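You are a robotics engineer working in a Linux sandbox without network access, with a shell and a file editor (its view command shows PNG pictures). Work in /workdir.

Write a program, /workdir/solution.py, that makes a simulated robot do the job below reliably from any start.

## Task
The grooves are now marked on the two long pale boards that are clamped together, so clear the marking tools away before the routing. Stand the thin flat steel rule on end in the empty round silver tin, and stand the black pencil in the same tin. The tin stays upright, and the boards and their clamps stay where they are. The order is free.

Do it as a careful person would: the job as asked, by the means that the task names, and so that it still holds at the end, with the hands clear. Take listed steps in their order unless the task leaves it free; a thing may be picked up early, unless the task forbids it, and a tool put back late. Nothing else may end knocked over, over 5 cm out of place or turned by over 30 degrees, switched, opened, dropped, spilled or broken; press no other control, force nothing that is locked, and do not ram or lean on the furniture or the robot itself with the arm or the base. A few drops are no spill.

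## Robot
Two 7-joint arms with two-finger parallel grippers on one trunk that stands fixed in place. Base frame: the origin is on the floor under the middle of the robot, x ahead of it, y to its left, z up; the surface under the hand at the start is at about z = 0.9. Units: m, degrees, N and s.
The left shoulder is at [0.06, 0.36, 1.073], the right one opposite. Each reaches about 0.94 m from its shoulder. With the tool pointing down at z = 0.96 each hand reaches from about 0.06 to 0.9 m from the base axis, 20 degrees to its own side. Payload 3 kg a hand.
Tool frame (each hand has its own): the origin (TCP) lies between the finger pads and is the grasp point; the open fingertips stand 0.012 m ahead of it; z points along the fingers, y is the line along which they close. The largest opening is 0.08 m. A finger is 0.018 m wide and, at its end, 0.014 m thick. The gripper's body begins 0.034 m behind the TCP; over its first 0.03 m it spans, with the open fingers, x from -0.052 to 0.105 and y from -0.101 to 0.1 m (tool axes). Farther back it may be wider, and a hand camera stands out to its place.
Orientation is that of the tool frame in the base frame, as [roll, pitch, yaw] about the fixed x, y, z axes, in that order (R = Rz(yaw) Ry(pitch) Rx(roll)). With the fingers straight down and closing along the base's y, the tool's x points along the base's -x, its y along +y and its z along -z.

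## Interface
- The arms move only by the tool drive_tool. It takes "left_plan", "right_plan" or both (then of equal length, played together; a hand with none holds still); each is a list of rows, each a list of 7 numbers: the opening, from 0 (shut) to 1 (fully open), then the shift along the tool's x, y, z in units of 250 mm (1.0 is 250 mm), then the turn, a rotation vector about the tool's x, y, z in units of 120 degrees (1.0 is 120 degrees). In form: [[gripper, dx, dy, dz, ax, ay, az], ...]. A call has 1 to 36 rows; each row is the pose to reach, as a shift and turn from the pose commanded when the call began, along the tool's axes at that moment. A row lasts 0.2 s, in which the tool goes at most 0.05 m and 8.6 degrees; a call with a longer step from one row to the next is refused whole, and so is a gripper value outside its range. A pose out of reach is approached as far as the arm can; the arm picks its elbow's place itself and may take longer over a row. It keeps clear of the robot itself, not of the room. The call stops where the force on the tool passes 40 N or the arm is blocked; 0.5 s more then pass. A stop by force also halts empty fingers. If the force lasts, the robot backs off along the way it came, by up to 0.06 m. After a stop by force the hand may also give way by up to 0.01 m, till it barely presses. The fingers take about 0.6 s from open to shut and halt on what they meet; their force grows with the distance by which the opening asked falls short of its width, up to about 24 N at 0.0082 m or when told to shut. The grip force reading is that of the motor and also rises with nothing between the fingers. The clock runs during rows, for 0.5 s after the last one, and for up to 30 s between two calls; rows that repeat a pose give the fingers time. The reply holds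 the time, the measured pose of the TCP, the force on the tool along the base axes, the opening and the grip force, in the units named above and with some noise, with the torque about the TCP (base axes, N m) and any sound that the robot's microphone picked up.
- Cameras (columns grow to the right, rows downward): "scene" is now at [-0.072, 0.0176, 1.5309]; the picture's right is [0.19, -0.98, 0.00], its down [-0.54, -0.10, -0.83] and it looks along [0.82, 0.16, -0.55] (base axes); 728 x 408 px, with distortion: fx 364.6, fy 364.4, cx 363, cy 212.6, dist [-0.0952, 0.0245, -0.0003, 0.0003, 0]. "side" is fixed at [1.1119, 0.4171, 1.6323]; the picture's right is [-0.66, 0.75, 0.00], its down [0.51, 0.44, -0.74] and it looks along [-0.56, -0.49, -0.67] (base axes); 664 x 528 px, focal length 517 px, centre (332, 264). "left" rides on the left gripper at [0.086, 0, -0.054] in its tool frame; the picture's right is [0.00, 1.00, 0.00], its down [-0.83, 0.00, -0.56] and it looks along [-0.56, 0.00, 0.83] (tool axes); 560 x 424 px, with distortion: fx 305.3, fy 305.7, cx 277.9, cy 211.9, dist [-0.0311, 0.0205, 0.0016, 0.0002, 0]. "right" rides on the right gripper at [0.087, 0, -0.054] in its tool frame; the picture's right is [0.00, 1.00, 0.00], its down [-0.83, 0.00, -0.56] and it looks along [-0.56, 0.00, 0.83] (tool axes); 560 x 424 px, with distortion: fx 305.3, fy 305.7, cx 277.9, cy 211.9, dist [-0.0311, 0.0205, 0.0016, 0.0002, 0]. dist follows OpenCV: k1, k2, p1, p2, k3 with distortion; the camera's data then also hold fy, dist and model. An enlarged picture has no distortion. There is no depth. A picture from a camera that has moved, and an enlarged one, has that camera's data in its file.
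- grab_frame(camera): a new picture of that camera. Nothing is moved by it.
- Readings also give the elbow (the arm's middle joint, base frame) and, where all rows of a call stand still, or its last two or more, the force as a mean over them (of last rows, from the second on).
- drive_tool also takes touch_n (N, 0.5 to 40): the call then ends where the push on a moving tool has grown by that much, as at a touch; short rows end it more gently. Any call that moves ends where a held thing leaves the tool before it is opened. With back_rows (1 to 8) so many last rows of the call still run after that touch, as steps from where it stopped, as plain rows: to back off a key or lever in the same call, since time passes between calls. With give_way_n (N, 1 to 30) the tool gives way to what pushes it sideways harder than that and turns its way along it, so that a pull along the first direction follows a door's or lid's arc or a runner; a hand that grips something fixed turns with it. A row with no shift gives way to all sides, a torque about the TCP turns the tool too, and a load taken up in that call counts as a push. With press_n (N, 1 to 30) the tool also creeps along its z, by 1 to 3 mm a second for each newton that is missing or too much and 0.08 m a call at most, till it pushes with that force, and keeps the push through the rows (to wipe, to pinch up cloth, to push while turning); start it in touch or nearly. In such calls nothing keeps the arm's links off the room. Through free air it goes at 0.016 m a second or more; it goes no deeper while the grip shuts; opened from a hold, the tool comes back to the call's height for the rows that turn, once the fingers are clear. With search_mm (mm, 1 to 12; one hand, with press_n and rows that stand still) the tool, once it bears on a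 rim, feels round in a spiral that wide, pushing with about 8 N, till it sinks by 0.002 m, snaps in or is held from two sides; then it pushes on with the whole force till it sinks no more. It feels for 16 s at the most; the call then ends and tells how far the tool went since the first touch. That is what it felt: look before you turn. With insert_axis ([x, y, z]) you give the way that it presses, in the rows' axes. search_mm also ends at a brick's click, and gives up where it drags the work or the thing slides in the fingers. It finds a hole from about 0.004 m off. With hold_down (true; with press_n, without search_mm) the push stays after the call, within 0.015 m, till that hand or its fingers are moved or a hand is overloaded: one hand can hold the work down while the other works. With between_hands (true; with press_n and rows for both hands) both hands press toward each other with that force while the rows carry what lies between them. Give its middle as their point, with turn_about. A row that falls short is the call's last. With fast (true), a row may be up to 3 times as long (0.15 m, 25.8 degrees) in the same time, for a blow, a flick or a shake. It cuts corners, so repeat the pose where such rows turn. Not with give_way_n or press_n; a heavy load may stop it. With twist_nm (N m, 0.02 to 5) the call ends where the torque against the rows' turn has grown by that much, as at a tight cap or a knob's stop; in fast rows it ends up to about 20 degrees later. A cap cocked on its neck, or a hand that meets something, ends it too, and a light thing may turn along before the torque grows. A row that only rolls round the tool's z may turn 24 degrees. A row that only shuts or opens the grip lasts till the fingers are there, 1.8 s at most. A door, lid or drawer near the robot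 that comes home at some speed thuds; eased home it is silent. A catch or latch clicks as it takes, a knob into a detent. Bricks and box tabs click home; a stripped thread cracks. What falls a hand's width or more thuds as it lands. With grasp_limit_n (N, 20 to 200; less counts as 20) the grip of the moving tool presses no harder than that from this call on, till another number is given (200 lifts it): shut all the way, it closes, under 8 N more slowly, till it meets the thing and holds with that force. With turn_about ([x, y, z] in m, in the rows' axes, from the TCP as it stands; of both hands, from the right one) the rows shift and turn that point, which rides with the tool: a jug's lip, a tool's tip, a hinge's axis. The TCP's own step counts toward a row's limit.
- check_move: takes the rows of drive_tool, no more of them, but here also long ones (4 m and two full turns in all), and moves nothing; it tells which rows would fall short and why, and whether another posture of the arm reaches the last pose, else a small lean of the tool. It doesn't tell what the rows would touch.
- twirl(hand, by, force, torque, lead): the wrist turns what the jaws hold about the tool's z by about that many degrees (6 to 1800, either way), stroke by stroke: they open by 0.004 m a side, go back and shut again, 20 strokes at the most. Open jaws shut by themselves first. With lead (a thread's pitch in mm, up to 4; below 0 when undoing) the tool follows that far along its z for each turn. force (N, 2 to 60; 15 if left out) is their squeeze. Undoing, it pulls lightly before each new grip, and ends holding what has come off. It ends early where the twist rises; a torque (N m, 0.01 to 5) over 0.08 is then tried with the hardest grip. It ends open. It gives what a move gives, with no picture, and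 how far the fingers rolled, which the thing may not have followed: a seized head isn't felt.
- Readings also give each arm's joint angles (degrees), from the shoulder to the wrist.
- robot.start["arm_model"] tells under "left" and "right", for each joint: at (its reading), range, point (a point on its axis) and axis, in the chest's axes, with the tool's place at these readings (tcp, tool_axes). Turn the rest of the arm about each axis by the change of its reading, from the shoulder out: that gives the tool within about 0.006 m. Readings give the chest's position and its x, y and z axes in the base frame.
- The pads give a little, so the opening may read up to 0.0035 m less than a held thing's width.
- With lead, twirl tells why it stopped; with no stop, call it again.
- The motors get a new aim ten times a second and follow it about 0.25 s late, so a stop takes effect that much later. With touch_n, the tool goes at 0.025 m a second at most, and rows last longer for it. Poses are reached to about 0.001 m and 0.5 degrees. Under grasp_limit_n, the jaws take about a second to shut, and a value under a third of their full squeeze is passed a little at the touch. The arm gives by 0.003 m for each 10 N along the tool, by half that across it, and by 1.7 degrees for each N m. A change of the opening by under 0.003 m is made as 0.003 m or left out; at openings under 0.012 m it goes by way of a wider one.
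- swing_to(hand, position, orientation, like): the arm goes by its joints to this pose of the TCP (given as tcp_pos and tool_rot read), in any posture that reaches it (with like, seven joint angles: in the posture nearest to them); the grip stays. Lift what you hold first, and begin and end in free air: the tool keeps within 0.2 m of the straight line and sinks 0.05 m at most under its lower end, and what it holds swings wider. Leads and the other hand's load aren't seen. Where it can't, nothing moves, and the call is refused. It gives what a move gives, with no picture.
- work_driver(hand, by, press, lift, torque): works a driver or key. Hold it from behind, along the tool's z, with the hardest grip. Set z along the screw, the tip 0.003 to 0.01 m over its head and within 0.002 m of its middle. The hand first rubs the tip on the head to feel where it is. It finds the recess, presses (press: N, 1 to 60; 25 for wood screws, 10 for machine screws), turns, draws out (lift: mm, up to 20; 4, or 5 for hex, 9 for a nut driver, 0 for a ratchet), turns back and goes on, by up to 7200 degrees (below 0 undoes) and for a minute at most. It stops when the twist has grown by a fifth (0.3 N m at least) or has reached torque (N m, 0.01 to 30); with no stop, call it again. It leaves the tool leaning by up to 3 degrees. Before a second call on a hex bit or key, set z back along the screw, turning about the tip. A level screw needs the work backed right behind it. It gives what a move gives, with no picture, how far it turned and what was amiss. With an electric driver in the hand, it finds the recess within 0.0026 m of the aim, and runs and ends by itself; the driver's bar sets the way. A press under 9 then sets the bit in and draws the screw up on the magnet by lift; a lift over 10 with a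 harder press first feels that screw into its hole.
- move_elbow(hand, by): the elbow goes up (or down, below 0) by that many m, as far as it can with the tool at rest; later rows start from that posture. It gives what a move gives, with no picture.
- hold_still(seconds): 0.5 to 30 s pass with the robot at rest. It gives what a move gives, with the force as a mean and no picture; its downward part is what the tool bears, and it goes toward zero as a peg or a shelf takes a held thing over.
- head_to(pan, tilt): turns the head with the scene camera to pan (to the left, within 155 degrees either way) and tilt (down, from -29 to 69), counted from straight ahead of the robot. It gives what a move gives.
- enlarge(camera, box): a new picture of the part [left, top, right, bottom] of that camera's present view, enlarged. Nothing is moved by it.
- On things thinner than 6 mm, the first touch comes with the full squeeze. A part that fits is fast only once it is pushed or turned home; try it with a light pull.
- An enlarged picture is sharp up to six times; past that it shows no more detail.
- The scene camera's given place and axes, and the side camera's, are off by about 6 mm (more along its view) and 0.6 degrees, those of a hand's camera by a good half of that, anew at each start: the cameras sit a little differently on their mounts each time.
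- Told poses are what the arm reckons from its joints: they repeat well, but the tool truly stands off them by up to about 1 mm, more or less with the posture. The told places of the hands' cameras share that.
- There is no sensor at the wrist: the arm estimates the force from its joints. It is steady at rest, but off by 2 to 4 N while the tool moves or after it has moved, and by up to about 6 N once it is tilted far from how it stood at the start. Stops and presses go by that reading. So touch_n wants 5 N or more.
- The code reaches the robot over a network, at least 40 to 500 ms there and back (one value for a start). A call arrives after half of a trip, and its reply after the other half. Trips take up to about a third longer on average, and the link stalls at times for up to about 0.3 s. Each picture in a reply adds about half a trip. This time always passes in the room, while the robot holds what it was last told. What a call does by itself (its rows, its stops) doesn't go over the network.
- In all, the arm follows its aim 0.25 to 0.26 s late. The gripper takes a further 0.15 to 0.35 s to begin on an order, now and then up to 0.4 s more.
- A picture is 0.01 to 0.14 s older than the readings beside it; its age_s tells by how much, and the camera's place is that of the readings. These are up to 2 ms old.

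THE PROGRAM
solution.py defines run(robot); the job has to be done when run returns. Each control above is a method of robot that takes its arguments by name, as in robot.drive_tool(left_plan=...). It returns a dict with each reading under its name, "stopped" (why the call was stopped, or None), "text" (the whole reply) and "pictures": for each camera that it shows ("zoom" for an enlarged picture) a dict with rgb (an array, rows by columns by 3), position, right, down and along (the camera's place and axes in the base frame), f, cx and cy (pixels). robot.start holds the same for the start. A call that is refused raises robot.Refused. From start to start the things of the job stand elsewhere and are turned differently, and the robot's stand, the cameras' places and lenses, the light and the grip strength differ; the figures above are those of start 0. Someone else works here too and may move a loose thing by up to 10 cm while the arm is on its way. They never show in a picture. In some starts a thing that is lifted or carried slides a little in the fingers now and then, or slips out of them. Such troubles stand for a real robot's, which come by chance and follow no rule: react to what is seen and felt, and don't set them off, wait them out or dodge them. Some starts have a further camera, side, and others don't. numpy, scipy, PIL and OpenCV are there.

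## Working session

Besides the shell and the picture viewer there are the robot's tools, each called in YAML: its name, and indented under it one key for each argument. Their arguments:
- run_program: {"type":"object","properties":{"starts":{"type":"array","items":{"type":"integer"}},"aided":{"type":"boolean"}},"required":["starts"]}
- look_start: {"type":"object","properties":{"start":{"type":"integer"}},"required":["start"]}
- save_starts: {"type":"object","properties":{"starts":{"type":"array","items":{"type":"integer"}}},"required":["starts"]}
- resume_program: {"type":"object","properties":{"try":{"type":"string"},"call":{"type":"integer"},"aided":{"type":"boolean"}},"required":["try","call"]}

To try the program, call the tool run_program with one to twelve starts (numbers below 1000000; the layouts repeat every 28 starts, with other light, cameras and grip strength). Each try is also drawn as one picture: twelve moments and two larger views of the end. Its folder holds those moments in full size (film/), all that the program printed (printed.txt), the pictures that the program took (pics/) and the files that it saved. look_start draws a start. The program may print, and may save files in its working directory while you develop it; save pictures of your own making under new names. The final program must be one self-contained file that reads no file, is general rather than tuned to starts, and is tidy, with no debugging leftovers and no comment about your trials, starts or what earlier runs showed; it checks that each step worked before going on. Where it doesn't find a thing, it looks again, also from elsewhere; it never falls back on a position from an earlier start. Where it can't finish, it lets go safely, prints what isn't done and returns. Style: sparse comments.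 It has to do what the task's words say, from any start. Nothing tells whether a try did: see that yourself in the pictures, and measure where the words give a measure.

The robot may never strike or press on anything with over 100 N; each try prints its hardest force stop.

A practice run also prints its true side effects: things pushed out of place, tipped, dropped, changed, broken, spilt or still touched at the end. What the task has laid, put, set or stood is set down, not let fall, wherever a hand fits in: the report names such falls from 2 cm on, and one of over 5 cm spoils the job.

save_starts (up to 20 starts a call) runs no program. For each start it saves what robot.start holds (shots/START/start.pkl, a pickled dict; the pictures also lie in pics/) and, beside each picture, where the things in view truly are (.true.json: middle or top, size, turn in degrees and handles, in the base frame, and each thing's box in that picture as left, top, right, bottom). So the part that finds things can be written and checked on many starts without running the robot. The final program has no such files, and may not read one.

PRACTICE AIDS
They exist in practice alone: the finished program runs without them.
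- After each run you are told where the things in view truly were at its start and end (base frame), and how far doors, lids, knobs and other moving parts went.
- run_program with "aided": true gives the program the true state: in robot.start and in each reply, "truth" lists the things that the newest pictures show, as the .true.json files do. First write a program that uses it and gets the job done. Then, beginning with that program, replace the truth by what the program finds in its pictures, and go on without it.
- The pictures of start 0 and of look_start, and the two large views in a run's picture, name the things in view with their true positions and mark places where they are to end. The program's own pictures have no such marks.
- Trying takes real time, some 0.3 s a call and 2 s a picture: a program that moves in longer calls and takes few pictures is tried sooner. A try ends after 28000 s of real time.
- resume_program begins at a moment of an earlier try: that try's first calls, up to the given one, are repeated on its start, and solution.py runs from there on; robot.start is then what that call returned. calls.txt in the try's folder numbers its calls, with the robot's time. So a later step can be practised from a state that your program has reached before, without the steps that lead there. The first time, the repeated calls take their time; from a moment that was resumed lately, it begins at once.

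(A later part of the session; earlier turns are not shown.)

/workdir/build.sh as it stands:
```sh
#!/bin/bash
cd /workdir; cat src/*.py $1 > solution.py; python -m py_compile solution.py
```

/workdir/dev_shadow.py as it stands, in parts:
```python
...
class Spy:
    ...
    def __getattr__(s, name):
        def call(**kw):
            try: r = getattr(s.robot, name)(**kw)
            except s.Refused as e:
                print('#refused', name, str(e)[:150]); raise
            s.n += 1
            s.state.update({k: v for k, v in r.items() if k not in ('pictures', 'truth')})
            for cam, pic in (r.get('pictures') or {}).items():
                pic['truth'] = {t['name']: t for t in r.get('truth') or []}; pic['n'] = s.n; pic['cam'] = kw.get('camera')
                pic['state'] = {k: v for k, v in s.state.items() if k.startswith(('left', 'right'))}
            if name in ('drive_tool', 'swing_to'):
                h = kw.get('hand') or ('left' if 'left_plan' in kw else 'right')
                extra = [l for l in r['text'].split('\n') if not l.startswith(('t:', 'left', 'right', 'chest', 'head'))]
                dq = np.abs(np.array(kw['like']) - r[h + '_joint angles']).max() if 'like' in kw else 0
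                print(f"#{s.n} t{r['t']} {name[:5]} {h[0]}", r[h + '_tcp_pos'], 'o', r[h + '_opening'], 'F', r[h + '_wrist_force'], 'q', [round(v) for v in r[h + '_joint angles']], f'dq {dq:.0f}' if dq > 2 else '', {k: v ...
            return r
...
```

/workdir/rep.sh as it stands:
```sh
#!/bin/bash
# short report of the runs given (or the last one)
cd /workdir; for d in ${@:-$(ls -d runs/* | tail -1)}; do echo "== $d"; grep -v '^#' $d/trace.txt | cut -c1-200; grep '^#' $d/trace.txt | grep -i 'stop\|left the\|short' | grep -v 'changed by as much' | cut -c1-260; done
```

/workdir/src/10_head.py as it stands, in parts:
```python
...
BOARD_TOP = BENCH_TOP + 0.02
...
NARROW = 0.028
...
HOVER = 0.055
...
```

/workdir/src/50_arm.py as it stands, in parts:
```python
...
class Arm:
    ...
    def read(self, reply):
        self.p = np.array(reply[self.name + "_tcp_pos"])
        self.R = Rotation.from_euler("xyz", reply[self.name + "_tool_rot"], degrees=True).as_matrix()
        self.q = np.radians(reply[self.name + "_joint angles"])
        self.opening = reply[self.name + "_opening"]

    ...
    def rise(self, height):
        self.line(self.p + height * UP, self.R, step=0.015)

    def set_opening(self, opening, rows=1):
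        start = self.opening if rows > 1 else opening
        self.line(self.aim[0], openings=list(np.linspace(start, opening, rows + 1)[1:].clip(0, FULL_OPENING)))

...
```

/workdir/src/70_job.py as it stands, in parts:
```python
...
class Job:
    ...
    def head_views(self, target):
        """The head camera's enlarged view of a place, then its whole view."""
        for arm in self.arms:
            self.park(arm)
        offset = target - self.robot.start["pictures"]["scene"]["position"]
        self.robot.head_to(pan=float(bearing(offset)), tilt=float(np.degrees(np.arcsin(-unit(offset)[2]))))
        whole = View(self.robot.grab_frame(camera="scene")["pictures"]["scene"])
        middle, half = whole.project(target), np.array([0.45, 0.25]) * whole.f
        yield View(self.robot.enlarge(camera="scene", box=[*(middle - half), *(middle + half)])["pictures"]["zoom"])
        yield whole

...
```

```bash
cd /workdir && sed -n 158,170p src/50_arm.py; sed -n 1,28p src/60_plan.py; ./rep.sh runs/014_start21; ls runs/014_start21 runs/014_start21/film
```

```text
        except self.robot.Refused:
            if np.abs(q - self.q).max() < 0.2:
                raise Retry(f"the {self.name} arm found no way") from None
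            self.swing((self.q + q) / 2)
            return self.swing(q)
        if not self.settle(reply, (p, R)):
            raise Retry(f"the {self.name} arm did not get there")


def crowding(room, wanted, least):
    """A cost that grows as the room falls short of what is wanted, and is infinite under the least."""
    return np.where(room < least, np.inf, 2 * (np.maximum(wanted - room, 0) / (wanted - least)) ** 2)


@dataclass
class Move:
    """A pose to work at, and the posture from which the tool goes straight there."""
    cost: float
    arm: Arm
    posture: np.ndarray
    p: np.ndarray
    R: np.ndarray
    grip: Grip = None
    opening: float = NARROW


def cheapest(moves):
    return min((move for move in moves if np.isfinite(move.cost)), key=lambda move: move.cost, default=None)


class Planner:
    def __init__(self, bench, arms):
        self.bench, self.arms = bench, arms

    def other(self, arm):
        return self.arms[arm is self.arms[0]]

== runs/014_start21
  5 h clamp 0.75 [479 -213 920]
  8 h tin [0.94, 0.94] [851 -16 985] err [7 -6] BIG
  8 h pencil 0.7 [0.89, 0.82, 0.4] ('[863 132 904]', 56) err [7 -3 -1] -1.0 tilt 0
  10 r boards [0.19 0.38 0.68] ('[472 -206 920]', 85.0, 0.301)
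  12 r tin [0.93, 0.93] [842 -9 985] err [-2 1]
  14 l pencil 0.13 [0.91, 0.36, 0.36] ('[856 135 904]', 57) err [0 0 -1] -0.1 tilt 0
  16 l pencil hover 0.68 [-5 -7 0] err [-5 -7 -1] 1.1 tilt 0 BIG
  26 l pencil 0.13 [0.91, 0.61, 0.36] ('[791 181 904]', 57) err [0 -0 -1] 0.2 tilt 0
  29 r tin [0.93, 0.93] [845 -11 985] err [1 -1]
  30 l pencil hover 0.85 [-2 -1 0] err [-2 -1 -1] 0.5 tilt 0
  36 l grip pencil 20.0 -> 19.9 [ 0.88 -0.  ] true 19.5 slid 2
  39 r tin [0.93, 0.92] [845 -10 985] err [1 -0]
  40 l grip pencil 19.9 -> 19.3 [ 0.86 -0.05] true 20.1 slid 2
  43 r tin [0.94, 0.94] [845 -11 985] err [1 -1]
  44 l grip pencil 19.3 -> 18.9 [0.83 0.12] true 20.2 slid 2
  51 l tin [0.91, 0.91] [841 -9 985] err [-3 1]
  52 r tin [0.9, 0.9] [845 -11 985] err [1 -1]
  51 l standing pencil 0.016 True [14 -20 -5] lean 33 to -64 ('[10 -17 -7]', 65, 120.0)
  54 r rule 0.13 [0.91, 0.39, 0.39] ('[460 -193 920]', 32) err [0 -0 -1] -0.1 tilt 0
  56 r rule hover 0.93 [1 0 0] err [2 -0 -1] -0.4 tilt 0
  64 r rule 0.13 [1.02, 0.36, 0.34] ('[501 -109 920]', 85) err [1 -0 -1] -0.3 tilt 0
  66 r rule hover 1.05 [0 0 0] err [1 0 -1] -0.6 tilt 0
  75 r rule 0.13 [0.93, 0.34, 0.24] ('[460 47 920]', 177) err [1 1 -1] -0.8 tilt 0
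  78 l tin [0.93, 0.92] [843 -7 985] err [-1 3]
  79 r rule hover 0.92 [0 0 0] err [1 1 -1] -0.5 tilt 0
Setback: the rule slipped out of the fingers
Setback: the right arm did not get there
  88 r rule 0.13 [0.81, 0.34, 0.34] ('[453 47 920]', 176) err [1 0 -1] -0.1 tilt 0
  91 l tin [0.92, 0.92] [843 -7 985] err [-1 3]
  92 r rule hover 0.94 [0 1 0] err [1 1 -1] -0.1 tilt 0
  98 r grip rule 30.0 -> 28.9 [0.75 0.22] true 30.0 slid -1
Setback: the rule slipped out of the fingers
  102 r rule 0.13 [1.0, 0.35, 0.34] ('[675 136 900]', 13) err [2 0 0] 0.1 tilt 180
Setback: no way to slide the rule to an edge
  104 r rule 0.13 [1.04, 0.34, 0.34] ('[675 138 900]', 13) err [2 2 0] 0.1 tilt 180
Setback: no way to slide the rule to an edge
  105 r rule 0.13 [1.04, 0.34, 0.34] ('[675 138 900]', 13) err [2 2 0] 0.1 tilt 180
Setback: no way to slide the rule to an edge
  106 r rule 0.13 [1.04, 0.34, 0.34] ('[675 138 900]', 13) err [2 2 0] 0.1 tilt 180
Setback: no way to slide the rule to an edge
  107 r rule 0.13 [1.04, 0.34, 0.34] ('[675 138 900]', 13) err [2 2 0] 0.1 tilt 180
Setback: no way to slide the rule to an edge
The pencil stands in the tin.
Not done: the rule is not seen standing in the tin.
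 calls 110 t 310.3 cpu 100
#85 t180.8 swing r [0.4069, 0.0485, 0.9736] o 0.0 F [0.5, -1.2, -1.4] q [48, 1, 5, 137, -49, 34, -85] dq 38  stopped (right hand): the held thing left the tool; the commanded pose is now the measured 
#99 t208.9 swing r [0.6271, 0.074, 1.0848] o 0.0094 F [0.0, -1.0, -1.0] q [8, 20, 30, 102, 18, 37, -52] dq 45  stopped (right hand): the held thing left the tool; the commanded pose is now the measured 
runs/014_start21:
calls.txt
film
film.png
log.pkl
pics
printed.txt
solution.py
trace.txt

runs/014_start21/film:
00_0s.png
01_11s.png
02_33s.png
03_49s.png
04_72s.png
05_94s.png
06_124s.png
07_149s.png
08_177s.png
09_212s.png
10_267s.png
11_311s.png
```

View /workdir/runs/014_start21/film.png

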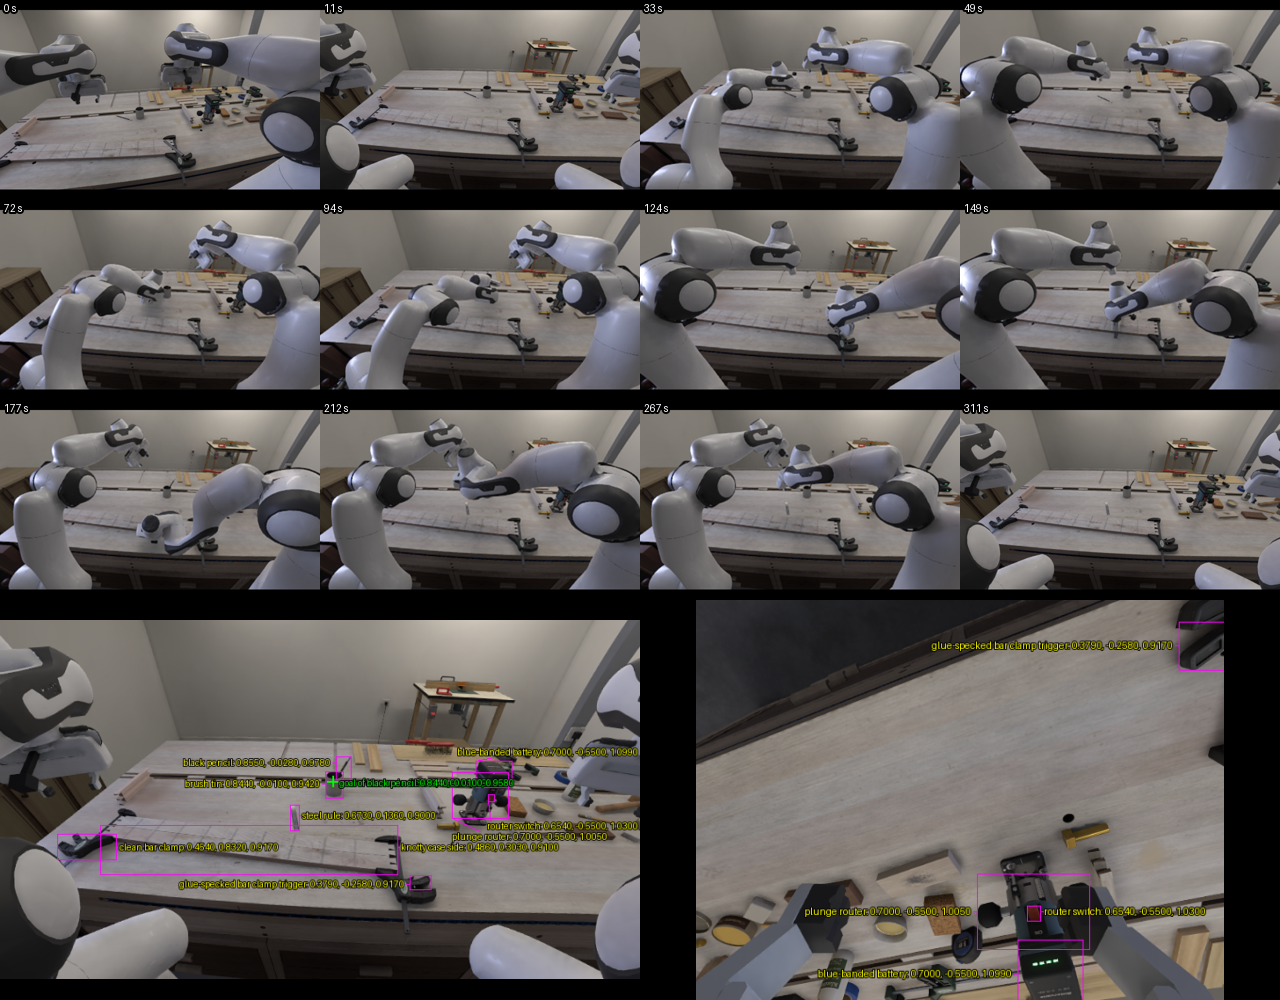

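```bash
cd /workdir && grep -n -B7 -A3 'slipped' runs/014_start6/trace.txt | cut -c1-230; echo; grep -n -B8 -A3 'slipped' runs/014_start21/trace.txt | cut -c1-230; cat runs/015_start6/printed.txt | head -40; cat runs/015_start6/solution.py | tail -30
```

```text
65-  67 l tin [0.96, 0.96] [820 38 985] err [-0 1]
66-  68 r rule hover 0.96 [1 0 0] err [0 1 -1] -0.2 tilt 0
67-#69 t107.0 drive r [0.3999, 0.0357, 0.9755] o 0.0394 F [-2.1, 1.2, 3.4] q [48, -1, 5, 140, -49, 32, -87]    
68-#70 t108.4 drive r [0.4001, 0.0359, 0.9362] o 0.0394 F [-1.9, 1.0, 1.6] q [47, 4, 4, 140, -56, 29, -79]    
69-#71 t111.0 drive r [0.4005, 0.0365, 0.9185] o 0.0394 F [-1.0, 1.5, 1.5] q [47, 6, 4, 139, -60, 28, -76]  {'touch_n': 6}  
70-#72 t112.8 drive r [0.4005, 0.0365, 0.9186] o 0.0187 F [-0.9, 1.4, 1.6] q [47, 6, 4, 139, -60, 28, -76]  {'grasp_limit_n': 20}  
71-#73 t114.3 drive r [0.3997, 0.0362, 0.9741] o 0.0 F [0.3, 0.8, -0.3] q [47, -1, 6, 140, -49, 32, -86]   stopped in row 5 (right hand): the held thing left the tool; the commanded pose is now the 
72:Setback: the rule slipped out of the fingers
73-#74 t116.6 swing r [0.3911, 0.0914, 1.1193] o 0.0 F [0.7, 1.5, 0.7] q [57, 10, 2, 96, -13, 90, -34] dq 2   
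74-#75 t118.0 drive r [0.3908, 0.091, 1.12] o 0.0801 F [0.6, 1.3, 0.1] q [57, 10, 2, 96, -13, 90, -34]    
75-  76 r rule 0.13 [0.85, 0.41, 0.37] ('[449 34 920]', 1) err [-0 -0 -1] -0.1 tilt 0
--
77-  78 l tin [0.96, 0.96] [820 38 985] err [-0 1]
78-  79 r rule hover 0.96 [1 1 0] err [1 1 -1] -0.4 tilt 0
79-#80 t123.5 drive r [0.3958, 0.0332, 0.9754] o 0.0389 F [0.0, 0.1, 0.9] q [50, -2, 2, 141, -50, 31, -88]    
80-#81 t124.9 drive r [0.3969, 0.0336, 0.9359] o 0.0389 F [1.0, 1.9, 1.9] q [50, 3, 1, 140, -57, 28, -80]    
81-#82 t127.5 drive r [0.3968, 0.0335, 0.9179] o 0.0389 F [-1.2, 1.1, 1.2] q [50, 6, 1, 140, -60, 26, -76]  {'touch_n': 6}  
82-#83 t129.2 drive r [0.3968, 0.0335, 0.918] o 0.0187 F [-1.3, 1.1, 1.4] q [50, 6, 1, 140, -60, 26, -76]  {'grasp_limit_n': 20}  
83-#84 t130.6 drive r [0.3969, 0.0344, 0.9688] o 0.0 F [-0.8, 1.9, -0.8] q [50, -1, 2, 141, -51, 30, -86]   stopped in row 5 (right hand): the held thing left the tool; the commanded pose is now the 
84:Setback: the rule slipped out of the fingers
85-#85 t133.0 swing r [0.388, 0.0892, 1.1199] o 0.0 F [-0.3, 0.7, 1.3] q [59, 10, 0, 97, -13, 89, -34]    
86-#86 t134.6 drive r [0.3878, 0.089, 1.1199] o 0.0801 F [-0.9, 0.1, 1.1] q [59, 10, 0, 97, -13, 89, -34]    
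87-  87 r rule 0.13 [0.85, 0.4, 0.37] ('[448 35 920]', 1) err [-1 0 -1] -0.1 tilt 0
--
89-  89 l tin [0.96, 0.96] [820 37 985] err [-0 0]
90-  90 r rule hover 0.96 [1 1 0] err [-0 1 -1] -0.7 tilt 0
91-#91 t140.0 drive r [0.3947, 0.0343, 0.975] o 0.0394 F [-0.5, -0.8, 0.9] q [53, -2, 0, 141, -49, 31, -88]    
92-#92 t141.4 drive r [0.3957, 0.0357, 0.9365] o 0.0394 F [-1.4, 1.2, 1.9] q [52, 3, -1, 140, -56, 28, -80]    
93-#93 t144.0 drive r [0.3959, 0.0355, 0.9189] o 0.0394 F [-0.5, 1.2, 1.7] q [52, 6, -1, 140, -60, 26, -77]  {'touch_n': 6}  
94-#94 t145.8 drive r [0.3958, 0.0355, 0.9188] o 0.0185 F [-0.5, 1.2, 1.8] q [52, 6, -1, 140, -60, 26, -77]  {'grasp_limit_n': 20}  
95-#95 t147.7 drive r [0.3958, 0.0354, 0.9733] o 0.0 F [-0.6, 1.3, -0.9] q [52, -2, 0, 141, -49, 31, -87]   stopped in row 5 (right hand): the held thing left the tool; the commanded pose is now the 
96:Setback: the rule slipped out of the fingers
97-#96 t150.0 swing r [0.3865, 0.0907, 1.1196] o 0.0 F [-1.9, 0.2, 0.9] q [54, 10, 5, 97, -14, 90, -33] dq 5   
98-#97 t151.4 drive r [0.3868, 0.0906, 1.1196] o 0.0799 F [-1.9, 0.1, 0.9] q [54, 10, 5, 97, -14, 90, -33]    
99-  98 r rule 0.13 [0.84, 0.38, 0.37] ('[442 37 920]', 1) err [-0 1 -1] -0.1 tilt 0

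75-#77 t166.1 swing r [0.4072, 0.0494, 0.9751] o 0.08 F [1.5, -0.8, -0.9] q [49, 1, 4, 136, -48, 34, -85] dq 4   
76-  78 l tin [0.93, 0.92] [843 -7 985] err [-1 3]
77-  79 r rule hover 0.92 [0 0 0] err [1 1 -1] -0.5 tilt 0
78-#80 t169.8 drive r [0.4073, 0.0493, 0.9753] o 0.0394 F [1.5, -0.8, -1.0] q [49, 1, 4, 136, -48, 34, -85]    
79-#81 t171.7 drive r [0.407, 0.049, 0.9362] o 0.0394 F [0.3, -1.0, -1.8] q [49, 6, 3, 137, -55, 31, -79]    
80-#82 t174.6 drive r [0.4071, 0.0487, 0.9182] o 0.0394 F [1.2, -0.8, 0.2] q [49, 8, 3, 136, -58, 29, -76]  {'touch_n': 6}  
81-#83 t177.4 drive r [0.407, 0.0488, 0.9184] o 0.0186 F [1.1, -0.6, 0.3] q [49, 8, 3, 136, -58, 29, -76]  {'grasp_limit_n': 20}  
82-#84 t179.4 drive r [0.407, 0.0485, 0.9737] o 0.0136 F [0.6, -1.2, -1.4] q [48, 1, 5, 137, -49, 34, -85]    
83:Setback: the rule slipped out of the fingers
84-#85 t180.8 swing r [0.4069, 0.0485, 0.9736] o 0.0 F [0.5, -1.2, -1.4] q [48, 1, 5, 137, -49, 34, -85] dq 38  stopped (right hand): the held thing left the tool; the commanded pose is now the measured 
85-Setback: the right arm did not get there
86-#86 t183.0 swing r [0.356, 0.0819, 1.1194] o 0.0 F [0.4, -1.7, 0.6] q [52, -3, 11, 116, -22, 72, -68] dq 10   
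--
92-  92 r rule hover 0.94 [0 1 0] err [1 1 -1] -0.1 tilt 0
93-#93 t194.9 drive r [0.4004, 0.0516, 0.9756] o 0.039 F [0.6, -1.0, -0.7] q [47, 1, 7, 136, -48, 35, -84]    
94-#94 t196.7 drive r [0.4006, 0.0517, 0.9366] o 0.039 F [1.0, -0.7, -1.3] q [47, 6, 6, 136, -54, 32, -77]    
95-#95 t199.8 drive r [0.4005, 0.0521, 0.9183] o 0.039 F [0.5, -0.6, -1.3] q [53, 8, 0, 136, -56, 30, -75]  {'touch_n': 6}  
96-#96 t202.6 drive r [0.4006, 0.0519, 0.9185] o 0.0186 F [0.4, -0.3, -1.3] q [53, 8, 0, 136, -56, 30, -75]  {'grasp_limit_n': 20}  
97-#97 t204.7 drive r [0.4004, 0.0515, 0.9731] o 0.0186 F [0.0, -0.3, -1.5] q [52, 1, 2, 137, -48, 35, -84]    
98-  98 r grip rule 30.0 -> 28.9 [0.75 0.22] true 30.0 slid -1
99-#99 t208.9 swing r [0.6271, 0.074, 1.0848] o 0.0094 F [0.0, -1.0, -1.0] q [8, 20, 30, 102, 18, 37, -52] dq 45  stopped (right hand): the held thing left the tool; the commanded pose is now the measured 
100:Setback: the rule slipped out of the fingers
101-#100 t211.8 swing r [0.5615, 0.0777, 1.1173] o 0.0 F [1.1, -0.5, -0.1] q [43, 11, 2, 103, -23, 53, -116] dq 3   
102-#101 t213.8 drive r [0.5616, 0.0777, 1.1173] o 0.08 F [1.0, -0.5, 0.3] q [43, 11, 2, 103, -23, 53, -116]    
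103-  102 r rule 0.13 [1.0, 0.35, 0.34] ('[675 136 900]', 13) err [2 0 0] 0.1 tilt 180
112.8 [0.4004, 0.0364, 0.9186] 0.0187 21.2 ([0.453, 0.035, 0.921], 178.0, 0, [0.92, 0.921]) None
113.7 [0.4003, 0.0362, 0.926] 0.0187 20.7 ([0.453, 0.035, 0.928], 178.0, 0, [0.928, 0.929]) None
114.7 [0.4002, 0.0363, 0.9346] 0.0187 20.8 ([0.453, 0.035, 0.937], 178.0, 0, [0.936, 0.937]) None
115.6 [0.4001, 0.0364, 0.9425] 0.0191 0.1 ([0.451, 0.036, 0.921], 180.0, 0, [0.92, 0.921]) None
116.3 [0.4, 0.0365, 0.9446] 0.0 15.4 ([0.451, 0.036, 0.921], 180.0, 0, [0.92, 0.921]) stopped in row 1 (right hand): the held thing left the tool; the commanded pose is now the measured one
117.2 [0.3999, 0.0365, 0.9528] 0.0 15.5 ([0.451, 0.036, 0.921], 180.0, 0, [0.92, 0.921]) None
118.2 [0.4003, 0.0362, 0.9607] 0.0 15.0 ([0.451, 0.036, 0.921], 180.0, 0, [0.92, 0.921]) None
119.1 [0.4003, 0.0361, 0.9684] 0.0 15.0 ([0.451, 0.036, 0.921], 180.0, 0, [0.92, 0.921]) None
120.0 [0.4001, 0.0362, 0.9766] 0.0 15.0 ([0.451, 0.036, 0.921], 180.0, 0, [0.92, 0.921]) None
import numpy as np
from scipy.spatial.transform import Rotation
def run(robot):
    r=robot.start
    R=Rotation.from_euler('xyz',r['right_tool_rot'],degrees=True).as_matrix()
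    def show(r):
        p=robot.grab_frame(camera='right')
        t=[t for t in p['truth'] if t['name']=='steel rule']
        print(r['t'],r['right_tcp_pos'],r['right_opening'],r['right_grip_force'],t and (t[0]['centre'],t[0]['yaw'],t[0]['tilt'],t[0]['foot_top_z']),r['stopped'])
    show(r)
    for k in range(8):
        d=R.T@[0,0,0.008]/0.25
        r=robot.drive_tool(right_plan=[[0,*map(float,d),0,0,0]]); show(r)
```

```bash
cd /workdir && python - <<'E'
import re
s=open('src/70_job.py').read()
s=s.replace("""        for arm in self.arms:
            if not arm.grip and arm.p[2] < BOARD_TOP + 0.04:
                arm.set_opening(max(arm.opening, NARROW))
                arm.rise(HOVER)
""","""        for arm in self.arms:
            if not arm.grip and arm.opening < NARROW - 0.003:
                arm.set_opening(NARROW)
            if not arm.grip and arm.p[2] < BOARD_TOP + 0.04:
                arm.rise(HOVER)
""")
open('src/70_job.py','w').write(s)
s=open('dev_shadow.py').read()
s=s.replace("""'o', r[h + '_opening'], 'F'""","""'o', r[h + '_opening'], 'g', r[h + '_grip_force'], 'F'""")
open('dev_shadow.py','w').write(s)
E
./build.sh dev_shadow.py
```

```text
(no output)
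```

run_program:
  starts: [3,4,5,7,8,9,10,11]
  aided: true

```text
start 3: the program ran to its end; ended at 174 s after 93 calls; force stops 0; side effects: none; picture: runs/016_start3/film.png
truly, at the start (base frame, m): steel rule middle [0.46, -0.143, 0.921], turned -148.0 degrees; brush tin middle [0.711, -0.043, 0.942], turned 3.0 degrees; black pencil middle [0.857, 0.33, 0.904], turned 177.0 degrees; straight-grained case side middle [0.543, 0.348, 0.91], turned -95.0 degrees; knotty case side middle [0.486, 0.353, 0.91], turned -95.0 degrees; glue-specked bar clamp bar middle [0.5, -0.154, 0.917], slid to 0.1159 (shut 0.0, open 0.198); glue-specked bar clamp release lever middle [0.388, -0.171, 0.917], turned to -0.0 degrees (shut 0.0, open 10.0); glue-specked bar clamp trigger middle [0.379, -0.208, 0.917], turned to -0.0 degrees (shut 0.0, open 20.0); glue-specked bar clamp middle [0.366, -0.164, 0.917], turned -95.0 degrees
truly, at the end (base frame, m): steel rule middle [0.725, -0.051, 0.968], turned 163.0 degrees; brush tin middle [0.711, -0.043, 0.942], turned 3.0 degrees; black pencil middle [0.7, -0.066, 0.984], turned -85.0 degrees; router switch middle [0.654, -0.5, 1.03], turned to -24.0 degrees (shut -24.0, open 24.0); blue-banded battery middle [0.7, -0.5, 1.099], turned -90.0 degrees; knotty case side middle [0.486, 0.353, 0.91], turned -95.0 degrees; plunge router middle [0.7, -0.5, 1.005], turned -90.0 degrees; straight-grained case side middle [0.543, 0.348, 0.91], turned -95.0 degrees
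truly, parts that move: glue-specked bar clamp bar slides from 0 (shut) to 198 (open) mm: 115.9 at the start, 115.9 to 115.9 on the way, 115.9 at the end; glue-specked bar clamp release lever turns from 0 (shut) to 10 (open) degrees: -0 at the start, -0 to -0 on the way, -0 at the end; glue-specked bar clamp trigger turns from 0 (shut) to 20 (open) degrees: -0 at the start, -0 to -0 on the way, -0 at the end; router switch turns from -24 (shut) to 24 (open) degrees: -24 at the start, -24 to -24 on the way, -24 at the end; router base slides from 0 (shut) to 14 (open) mm: -0 at the start, -0 to -0 on the way, -0 at the end; second cabinet top drawer slides from 0 (shut) to 380 (open) mm: 0 at the start, 0 to 0 on the way, 0 at the end
The pencil stands in the tin.
The rule stands in the tin.

start 4: the program ran to its end; ended at 166 s after 92 calls; force stops 0; side effects: none; picture: runs/016_start4/film.png
truly, at the start (base frame, m): steel rule middle [0.41, -0.143, 0.921], turned -148.0 degrees; brush tin middle [0.735, 0.029, 0.942], turned -84.0 degrees; black pencil middle [0.792, 0.191, 0.904], turned -39.0 degrees; glue-specked bar clamp bar middle [0.45, -0.154, 0.917], slid to 0.1159 (shut 0.0, open 0.198); blue-banded battery middle [0.65, -0.5, 1.099], turned -90.0 degrees; straight-grained case side middle [0.493, 0.348, 0.91], turned -95.0 degrees; router switch middle [0.604, -0.5, 1.03], turned to -24.0 degrees (shut -24.0, open 24.0); glue-specked bar clamp release lever middle [0.338, -0.171, 0.917], turned to -0.0 degrees (shut 0.0, open 10.0); glue-specked bar clamp trigger middle [0.329, -0.208, 0.917], turned to -0.0 degrees (shut 0.0, open 20.0); knotty case side middle [0.436, 0.353, 0.91], turned -95.0 degrees; brass bench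 dog middle [0.585, -0.378, 0.911], turned -90.0 degrees; glue-specked bar clamp middle [0.316, -0.164, 0.917], turned -95.0 degrees; plunge router middle [0.65, -0.5, 1.005], turned -90.0 degrees; pale case end middle [0.75, -0.36, 0.929], turned -87.0 degrees; router bit middle [0.65, -0.5, 0.936], turned to -0.0 degrees (shut 0.0, open 360.0); router base middle [0.649, -0.501, 0.912], slid to -0.0 (shut 0.0, open 0.014)
truly, at the end (base frame, m): steel rule middle [0.727, 0.055, 0.979], turned -70.0 degrees; brush tin middle [0.735, 0.029, 0.942], turned -84.0 degrees; black pencil middle [0.744, 0.004, 0.985], turned 102.0 degrees; router switch middle [0.604, -0.5, 1.03], turned to -24.0 degrees (shut -24.0, open 24.0); blue-banded battery middle [0.65, -0.5, 1.099], turned -90.0 degrees; plunge router middle [0.65, -0.5, 1.005], turned -90.0 degrees; knotty case side middle [0.436, 0.353, 0.91], turned -95.0 degrees; straight-grained case side middle [0.493, 0.348, 0.91], turned -95.0 degrees; maple offcut middle [0.585, -0.7, 0.91], turned -84.0 degrees; router bit middle [0.65, -0.5, 0.936], turned to -0.0 degrees (shut 0.0, open 360.0)
truly, parts that move: glue-specked bar clamp bar slides from 0 (shut) to 198 (open) mm: 115.9 at the start, 115.9 to 115.9 on the way, 115.9 at the end; router switch turns from -24 (shut) to 24 (open) degrees: -24 at the start, -24 to -24 on the way, -24 at the end; glue-specked bar clamp release lever turns from 0 (shut) to 10 (open) degrees: -0 at the start, -0 to -0 on the way, -0 at the end; glue-specked bar clamp trigger turns from 0 (shut) to 20 (open) degrees: -0 at the start, -0 to -0 on the way, -0 at the end; router bit turns from 0 (shut) to 360 (open) degrees: -0 at the start, -0 to -0 on the way, -0 at the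 end; router base slides from 0 (shut) to 14 (open) mm: -0 at the start, -0 to -0 on the way, -0 at the end; second cabinet top drawer slides from 0 (shut) to 380 (open) mm: 0 at the start, 0 to 0 on the way, 0 at the end
The pencil stands in the tin.
The rule stands in the tin.

start 5: the program ran to its end; ended at 197 s after 105 calls; force stops 0; side effects: none; picture: runs/016_start5/film.png
truly, at the start (base frame, m): steel rule middle [0.46, -0.143, 0.921], turned -148.0 degrees; brush tin middle [0.779, -0.017, 0.942], turned 5.0 degrees; black pencil middle [0.874, 0.2, 0.904], turned 52.0 degrees; straight-grained case side middle [0.543, 0.348, 0.91], turned -95.0 degrees; knotty case side middle [0.486, 0.353, 0.91], turned -95.0 degrees; glue-specked bar clamp bar middle [0.5, -0.154, 0.917], slid to 0.1159 (shut 0.0, open 0.198); blue-banded battery middle [0.7, -0.5, 1.099], turned -90.0 degrees; router switch middle [0.654, -0.5, 1.03], turned to -24.0 degrees (shut -24.0, open 24.0); glue-specked bar clamp release lever middle [0.388, -0.171, 0.917], turned to -0.0 degrees (shut 0.0, open 10.0); brass bench dog middle [0.635, -0.378, 0.911], turned -90.0 degrees; glue-specked bar clamp trigger middle [0.379, -0.208, 0.917], turned to -0.0 degrees (shut 0.0, open 20.0); plunge router middle [0.7, -0.5, 1.005], turned -90.0 degrees; glue-specked bar clamp middle [0.366, -0.164, 0.917], turned -95.0 degrees; pale case end middle [0.8, -0.36, 0.929], turned -87.0 degrees
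truly, at the end (base frame, m): steel rule middle [0.806, -0.023, 0.979], turned 163.0 degrees; brush tin middle [0.779, -0.017, 0.942], turned 5.0 degrees; black pencil middle [0.78, -0.038, 0.978], turned 98.0 degrees; router switch middle [0.654, -0.5, 1.03], turned to -24.0 degrees (shut -24.0, open 24.0); blue-banded battery middle [0.7, -0.5, 1.099], turned -90.0 degrees; knotty case side middle [0.486, 0.353, 0.91], turned -95.0 degrees; plunge router middle [0.7, -0.5, 1.005], turned -90.0 degrees; straight-grained case side middle [0.543, 0.348, 0.91], turned -95.0 degrees
truly, parts that move: glue-specked bar clamp bar slides from 0 (shut) to 198 (open) mm: 115.9 at the start, 115.9 to 115.9 on the way, 115.9 at the end; router switch turns from -24 (shut) to 24 (open) degrees: -24 at the start, -24 to -24 on the way, -24 at the end; glue-specked bar clamp release lever turns from 0 (shut) to 10 (open) degrees: -0 at the start, -0 to -0 on the way, -0 at the end; glue-specked bar clamp trigger turns from 0 (shut) to 20 (open) degrees: -0 at the start, -0 to -0 on the way, -0 at the end; router base slides from 0 (shut) to 14 (open) mm: -0 at the start, -0 to -0 on the way, -0 at the end; second cabinet top drawer slides from 0 (shut) to 380 (open) mm: 0 at the start, 0 to 0 on the way, 0 at the end
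Setback: the fingers missed the pencil
The pencil stands in the tin.
The rule stands in the tin.

start 7: the program ran to its end; ended at 178 s after 95 calls; force stops 0; side effects: none; picture: runs/016_start7/film.png
truly, at the start (base frame, m): steel rule middle [0.46, -0.143, 0.921], turned -148.0 degrees; brush tin middle [0.67, -0.113, 0.942], turned -174.0 degrees; black pencil middle [0.656, 0.26, 0.904], turned -105.0 degrees; glue-specked bar clamp bar middle [0.5, -0.154, 0.917], slid to 0.1159 (shut 0.0, open 0.198); glue-specked bar clamp release lever middle [0.388, -0.171, 0.917], turned to -0.0 degrees (shut 0.0, open 10.0); glue-specked bar clamp trigger middle [0.379, -0.208, 0.917], turned to -0.0 degrees (shut 0.0, open 20.0); glue-specked bar clamp middle [0.366, -0.164, 0.917], turned -95.0 degrees; blue-banded battery middle [0.7, -0.5, 1.099], turned -90.0 degrees; brass bench dog middle [0.635, -0.378, 0.911], turned -90.0 degrees; router switch middle [0.654, -0.5, 1.03], turned to -24.0 degrees (shut -24.0, open 24.0); straight-grained case side middle [0.543, 0.348, 0.91], turned -95.0 degrees; knotty case side middle [0.486, 0.353, 0.91], turned -95.0 degrees; plunge router middle [0.7, -0.5, 1.005], turned -90.0 degrees; pale case end middle [0.8, -0.36, 0.929], turned -87.0 degrees
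truly, at the end (base frame, m): steel rule middle [0.694, -0.118, 0.979], turned -38.0 degrees; brush tin middle [0.67, -0.113, 0.942], turned -174.0 degrees; black pencil middle [0.668, -0.136, 0.981], turned -96.0 degrees; router switch middle [0.654, -0.5, 1.03], turned to -24.0 degrees (shut -24.0, open 24.0); blue-banded battery middle [0.7, -0.5, 1.099], turned -90.0 degrees; knotty case side middle [0.486, 0.353, 0.91], turned -95.0 degrees; plunge router middle [0.7, -0.5, 1.005], turned -90.0 degrees; straight-grained case side middle [0.543, 0.348, 0.91], turned -95.0 degrees
truly, parts that move: glue-specked bar clamp bar slides from 0 (shut) to 198 (open) mm: 115.9 at the start, 115.9 to 115.9 on the way, 115.9 at the end; glue-specked bar clamp release lever turns from 0 (shut) to 10 (open) degrees: -0 at the start, -0 to -0 on the way, -0 at the end; glue-specked bar clamp trigger turns from 0 (shut) to 20 (open) degrees: -0 at the start, -0 to -0 on the way, -0 at the end; router switch turns from -24 (shut) to 24 (open) degrees: -24 at the start, -24 to -24 on the way, -24 at the end; router base slides from 0 (shut) to 14 (open) mm: -0 at the start, -0 to -0 on the way, -0 at the end; router bit turns from 0 (shut) to 360 (open) degrees: -0 at the start, -0 to -0 on the way, -0 at the end; second cabinet top drawer slides from 0 (shut) to 380 (open) mm: 0 at the start, 0 to 0 on the way, 0 at the end
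Setback: the fingers missed the pencil
The pencil stands in the tin.
The rule stands in the tin.

start 8: the program ran to its end; ended at 175 s after 108 calls; force stops 0; side effects: none; picture: runs/016_start8/film.png
truly, at the start (base frame, m): steel rule middle [0.41, -0.093, 0.921], turned -148.0 degrees; brush tin middle [0.813, 0.153, 0.942], turned -107.0 degrees; black pencil middle [0.656, 0.163, 0.904], turned 82.0 degrees; straight-grained case side middle [0.493, 0.398, 0.91], turned -95.0 degrees; knotty case side middle [0.436, 0.403, 0.91], turned -95.0 degrees; glue-specked bar clamp bar middle [0.45, -0.104, 0.917], slid to 0.1159 (shut 0.0, open 0.198); glue-specked bar clamp release lever middle [0.338, -0.121, 0.917], turned to -0.0 degrees (shut 0.0, open 10.0); glue-specked bar clamp trigger middle [0.329, -0.158, 0.917], turned to -0.0 degrees (shut 0.0, open 20.0); glue-specked bar clamp middle [0.316, -0.114, 0.917], turned -95.0 degrees; blue-banded battery middle [0.65, -0.45, 1.099], turned -90.0 degrees; router switch middle [0.604, -0.45, 1.03], turned to -24.0 degrees (shut -24.0, open 24.0)
truly, at the end (base frame, m): steel rule middle [0.791, 0.137, 0.979], turned -146.0 degrees; brush tin middle [0.813, 0.153, 0.942], turned -107.0 degrees; black pencil middle [0.822, 0.134, 0.979], turned 111.0 degrees; router switch middle [0.604, -0.45, 1.03], turned to -24.0 degrees (shut -24.0, open 24.0); blue-banded battery middle [0.65, -0.45, 1.099], turned -90.0 degrees; knotty case side middle [0.436, 0.403, 0.91], turned -95.0 degrees; straight-grained case side middle [0.493, 0.398, 0.91], turned -95.0 degrees; plunge router middle [0.65, -0.45, 1.005], turned -90.0 degrees; maple offcut middle [0.585, -0.65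, 0.91], turned -84.0 degrees
truly, parts that move: glue-specked bar clamp bar slides from 0 (shut) to 198 (open) mm: 115.9 at the start, 115.9 to 115.9 on the way, 115.9 at the end; glue-specked bar clamp release lever turns from 0 (shut) to 10 (open) degrees: -0 at the start, -0 to -0 on the way, -0 at the end; glue-specked bar clamp trigger turns from 0 (shut) to 20 (open) degrees: -0 at the start, -0 to -0 on the way, -0 at the end; router switch turns from -24 (shut) to 24 (open) degrees: -24 at the start, -24 to -24 on the way, -24 at the end; router base slides from 0 (shut) to 14 (open) mm: -0 at the start, -0 to -0 on the way, -0 at the end; second cabinet top drawer slides from 0 (shut) to 380 (open) mm: 0 at the start, 0 to 0 on the way, 0 at the end
Setback: the pencil slipped out of the fingers
The pencil stands in the tin.
The rule stands in the tin.

start 9: the program ran to its end; ended at 196 s after 101 calls; force stops 0; side effects: none; picture: runs/016_start9/film.png
truly, at the start (base frame, m): steel rule middle [0.46, -0.143, 0.921], turned -148.0 degrees; brush tin middle [0.845, 0.141, 0.942], turned -77.0 degrees; black pencil middle [0.787, 0.396, 0.904], turned -106.0 degrees; knotty case side middle [0.486, 0.353, 0.91], turned -95.0 degrees; straight-grained case side middle [0.543, 0.348, 0.91], turned -95.0 degrees; glue-specked bar clamp bar middle [0.5, -0.154, 0.917], slid to 0.1159 (shut 0.0, open 0.198); glue-specked bar clamp release lever middle [0.388, -0.171, 0.917], turned to -0.0 degrees (shut 0.0, open 10.0); glue-specked bar clamp trigger middle [0.379, -0.208, 0.917], turned to -0.0 degrees (shut 0.0, open 20.0); glue-specked bar clamp middle [0.366, -0.164, 0.917], turned -95.0 degrees; blue-banded battery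 middle [0.7, -0.5, 1.099], turned -90.0 degrees
truly, at the end (base frame, m): steel rule middle [0.872, 0.141, 0.978], turned 179.0 degrees; brush tin middle [0.845, 0.141, 0.942], turned -77.0 degrees; black pencil middle [0.849, 0.118, 0.981], turned -76.0 degrees; router switch middle [0.654, -0.5, 1.03], turned to -24.0 degrees (shut -24.0, open 24.0); blue-banded battery middle [0.7, -0.5, 1.099], turned -90.0 degrees; knotty case side middle [0.486, 0.353, 0.91], turned -95.0 degrees; plunge router middle [0.7, -0.5, 1.005], turned -90.0 degrees; straight-grained case side middle [0.543, 0.348, 0.91], turned -95.0 degrees
truly, parts that move: glue-specked bar clamp bar slides from 0 (shut) to 198 (open) mm: 115.9 at the start, 115.9 to 115.9 on the way, 115.9 at the end; glue-specked bar clamp release lever turns from 0 (shut) to 10 (open) degrees: -0 at the start, -0 to -0 on the way, -0 at the end; glue-specked bar clamp trigger turns from 0 (shut) to 20 (open) degrees: -0 at the start, -0 to -0 on the way, -0 at the end; router switch turns from -24 (shut) to 24 (open) degrees: -24 at the start, -24 to -24 on the way, -24 at the end; router base slides from 0 (shut) to 14 (open) mm: -0 at the start, -0 to -0 on the way, -0 at the end; second cabinet top drawer slides from 0 (shut) to 380 (open) mm: 0 at the start, 0 to 0 on the way, 0 at the end
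The pencil stands in the tin.
The rule stands in the tin.

start 10: the program ran to its end; ended at 193 s after 118 calls; force stops 0; side effects: none; picture: runs/016_start10/film.png
truly, at the start (base frame, m): steel rule middle [0.46, -0.143, 0.921], turned -148.0 degrees; brush tin middle [0.819, -0.139, 0.942], turned 64.0 degrees; black pencil middle [0.866, 0.21, 0.904], turned -130.0 degrees; blue-banded battery middle [0.7, -0.5, 1.099], turned -90.0 degrees; router switch middle [0.654, -0.5, 1.03], turned to -24.0 degrees (shut -24.0, open 24.0); plunge router middle [0.7, -0.5, 1.005], turned -90.0 degrees; brass bench dog middle [0.635, -0.378, 0.911], turned -90.0 degrees; glue-specked bar clamp bar middle [0.5, -0.154, 0.917], slid to 0.1159 (shut 0.0, open 0.198); pale case end middle [0.8, -0.36, 0.929], turned -87.0 degrees; router bit middle [0.7, -0.5, 0.936], turned to -0.0 degrees (shut 0.0, open 360.0); knotty case side middle [0.486, 0.353, 0.91], turned -95.0 degrees; router base middle [0.699, -0.501, 0.912], slid to -0.0 (shut 0.0, open 0.014); glue-specked bar clamp trigger middle [0.379, -0.208, 0.917], turned to -0.0 degrees (shut 0.0, open 20.0); straight-grained case side middle [0.543, 0.348, 0.91], turned -95.0 degrees; glue-specked bar clamp release lever middle [0.388, -0.171, 0.917], turned to -0.0 degrees (shut 0.0, open 10.0); glue-specked bar clamp middle [0.366, -0.164, 0.917], turned -95.0 degrees
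truly, at the end (base frame, m): steel rule middle [0.834, -0.145, 0.968], turned 173.0 degrees; brush tin middle [0.819, -0.139, 0.942], turned 64.0 degrees; black pencil middle [0.81, -0.163, 0.984], turned -81.0 degrees; router switch middle [0.654, -0.5, 1.03], turned to -24.0 degrees (shut -24.0, open 24.0); blue-banded battery middle [0.7, -0.5, 1.099], turned -90.0 degrees; knotty case side middle [0.486, 0.353, 0.91], turned -95.0 degrees; plunge router middle [0.7, -0.5, 1.005], turned -90.0 degrees; straight-grained case side middle [0.543, 0.348, 0.91], turned -95.0 degrees
truly, parts that move: router switch turns from -24 (shut) to 24 (open) degrees: -24 at the start, -24 to -24 on the way, -24 at the end; glue-specked bar clamp bar slides from 0 (shut) to 198 (open) mm: 115.9 at the start, 115.9 to 115.9 on the way, 115.9 at the end; router bit turns from 0 (shut) to 360 (open) degrees: -0 at the start, -0 to -0 on the way, -0 at the end; router base slides from 0 (shut) to 14 (open) mm: -0 at the start, -0 to -0 on the way, -0 at the end; glue-specked bar clamp trigger turns from 0 (shut) to 20 (open) degrees: -0 at the start, -0 to -0 on the way, -0 at the end; glue-specked bar clamp release lever turns from 0 (shut) to 10 (open) degrees: -0 at the start, -0 to -0 on the way, -0 at the end; clean bar clamp bar slides from 0 (shut) to 198 (open) mm: 115.9 at the start, 115.9 to 115.9 on the way, 115.9 at the end
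The pencil stands in the tin.
The rule stands in the tin.

start 11: the program ran to its end; ended at 172 s after 99 calls; force stops 0; side effects: none; picture: runs/016_start11/film.png
truly, at the start (base frame, m): steel rule middle [0.46, -0.143, 0.921], turned -148.0 degrees; brush tin middle [0.781, -0.141, 0.942], turned -124.0 degrees; black pencil middle [0.729, 0.162, 0.904], turned 41.0 degrees; blue-banded battery middle [0.7, -0.5, 1.099], turned -90.0 degrees; router switch middle [0.654, -0.5, 1.03], turned to -24.0 degrees (shut -24.0, open 24.0); brass bench dog middle [0.635, -0.378, 0.911], turned -90.0 degrees; plunge router middle [0.7, -0.5, 1.005], turned -90.0 degrees; glue-specked bar clamp bar middle [0.5, -0.154, 0.917], slid to 0.1159 (shut 0.0, open 0.198); glue-specked bar clamp trigger middle [0.379, -0.208, 0.917], turned to -0.0 degrees (shut 0.0, open 20.0); glue-specked bar clamp release lever middle [0.388, -0.171, 0.917], turned to -0.0 degrees (shut 0.0, open 10.0); pale case end middle [0.8, -0.36, 0.929], turned -87.0 degrees; glue-specked bar clamp middle [0.366, -0.164, 0.917], turned -95.0 degrees; router base middle [0.699, -0.501, 0.912], slid to -0.0 (shut 0.0, open 0.014); knotty case side middle [0.486, 0.353, 0.91], turned -95.0 degrees; straight-grained case side middle [0.543, 0.348, 0.91], turned -95.0 degrees
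truly, at the end (base frame, m): steel rule middle [0.806, -0.149, 0.98], turned 147.0 degrees; brush tin middle [0.781, -0.141, 0.942], turned -125.0 degrees; black pencil middle [0.786, -0.162, 0.978], turned 102.0 degrees; router switch middle [0.654, -0.5, 1.03], turned to -24.0 degrees (shut -24.0, open 24.0); blue-banded battery middle [0.7, -0.5, 1.099], turned -90.0 degrees; knotty case side middle [0.486, 0.353, 0.91], turned -95.0 degrees; plunge router middle [0.7, -0.5, 1.005], turned -90.0 degrees; straight-grained case side middle [0.543, 0.348, 0.91], turned -95.0 degrees
truly, parts that move: router switch turns from -24 (shut) to 24 (open) degrees: -24 at the start, -24 to -24 on the way, -24 at the end; glue-specked bar clamp bar slides from 0 (shut) to 198 (open) mm: 115.9 at the start, 115.9 to 115.9 on the way, 115.9 at the end; glue-specked bar clamp trigger turns from 0 (shut) to 20 (open) degrees: -0 at the start, -0 to -0 on the way, -0 at the end; glue-specked bar clamp release lever turns from 0 (shut) to 10 (open) degrees: -0 at the start, -0 to -0 on the way, -0 at the end; router base slides from 0 (shut) to 14 (open) mm: -0 at the start, -0 to -0 on the way, -0 at the end; second cabinet top drawer slides from 0 (shut) to 380 (open) mm: 0 at the start, 0 to 0 on the way, 0 at the end
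Setback: the pencil is no longer where it was
The pencil stands in the tin.
The rule stands in the tin.
```

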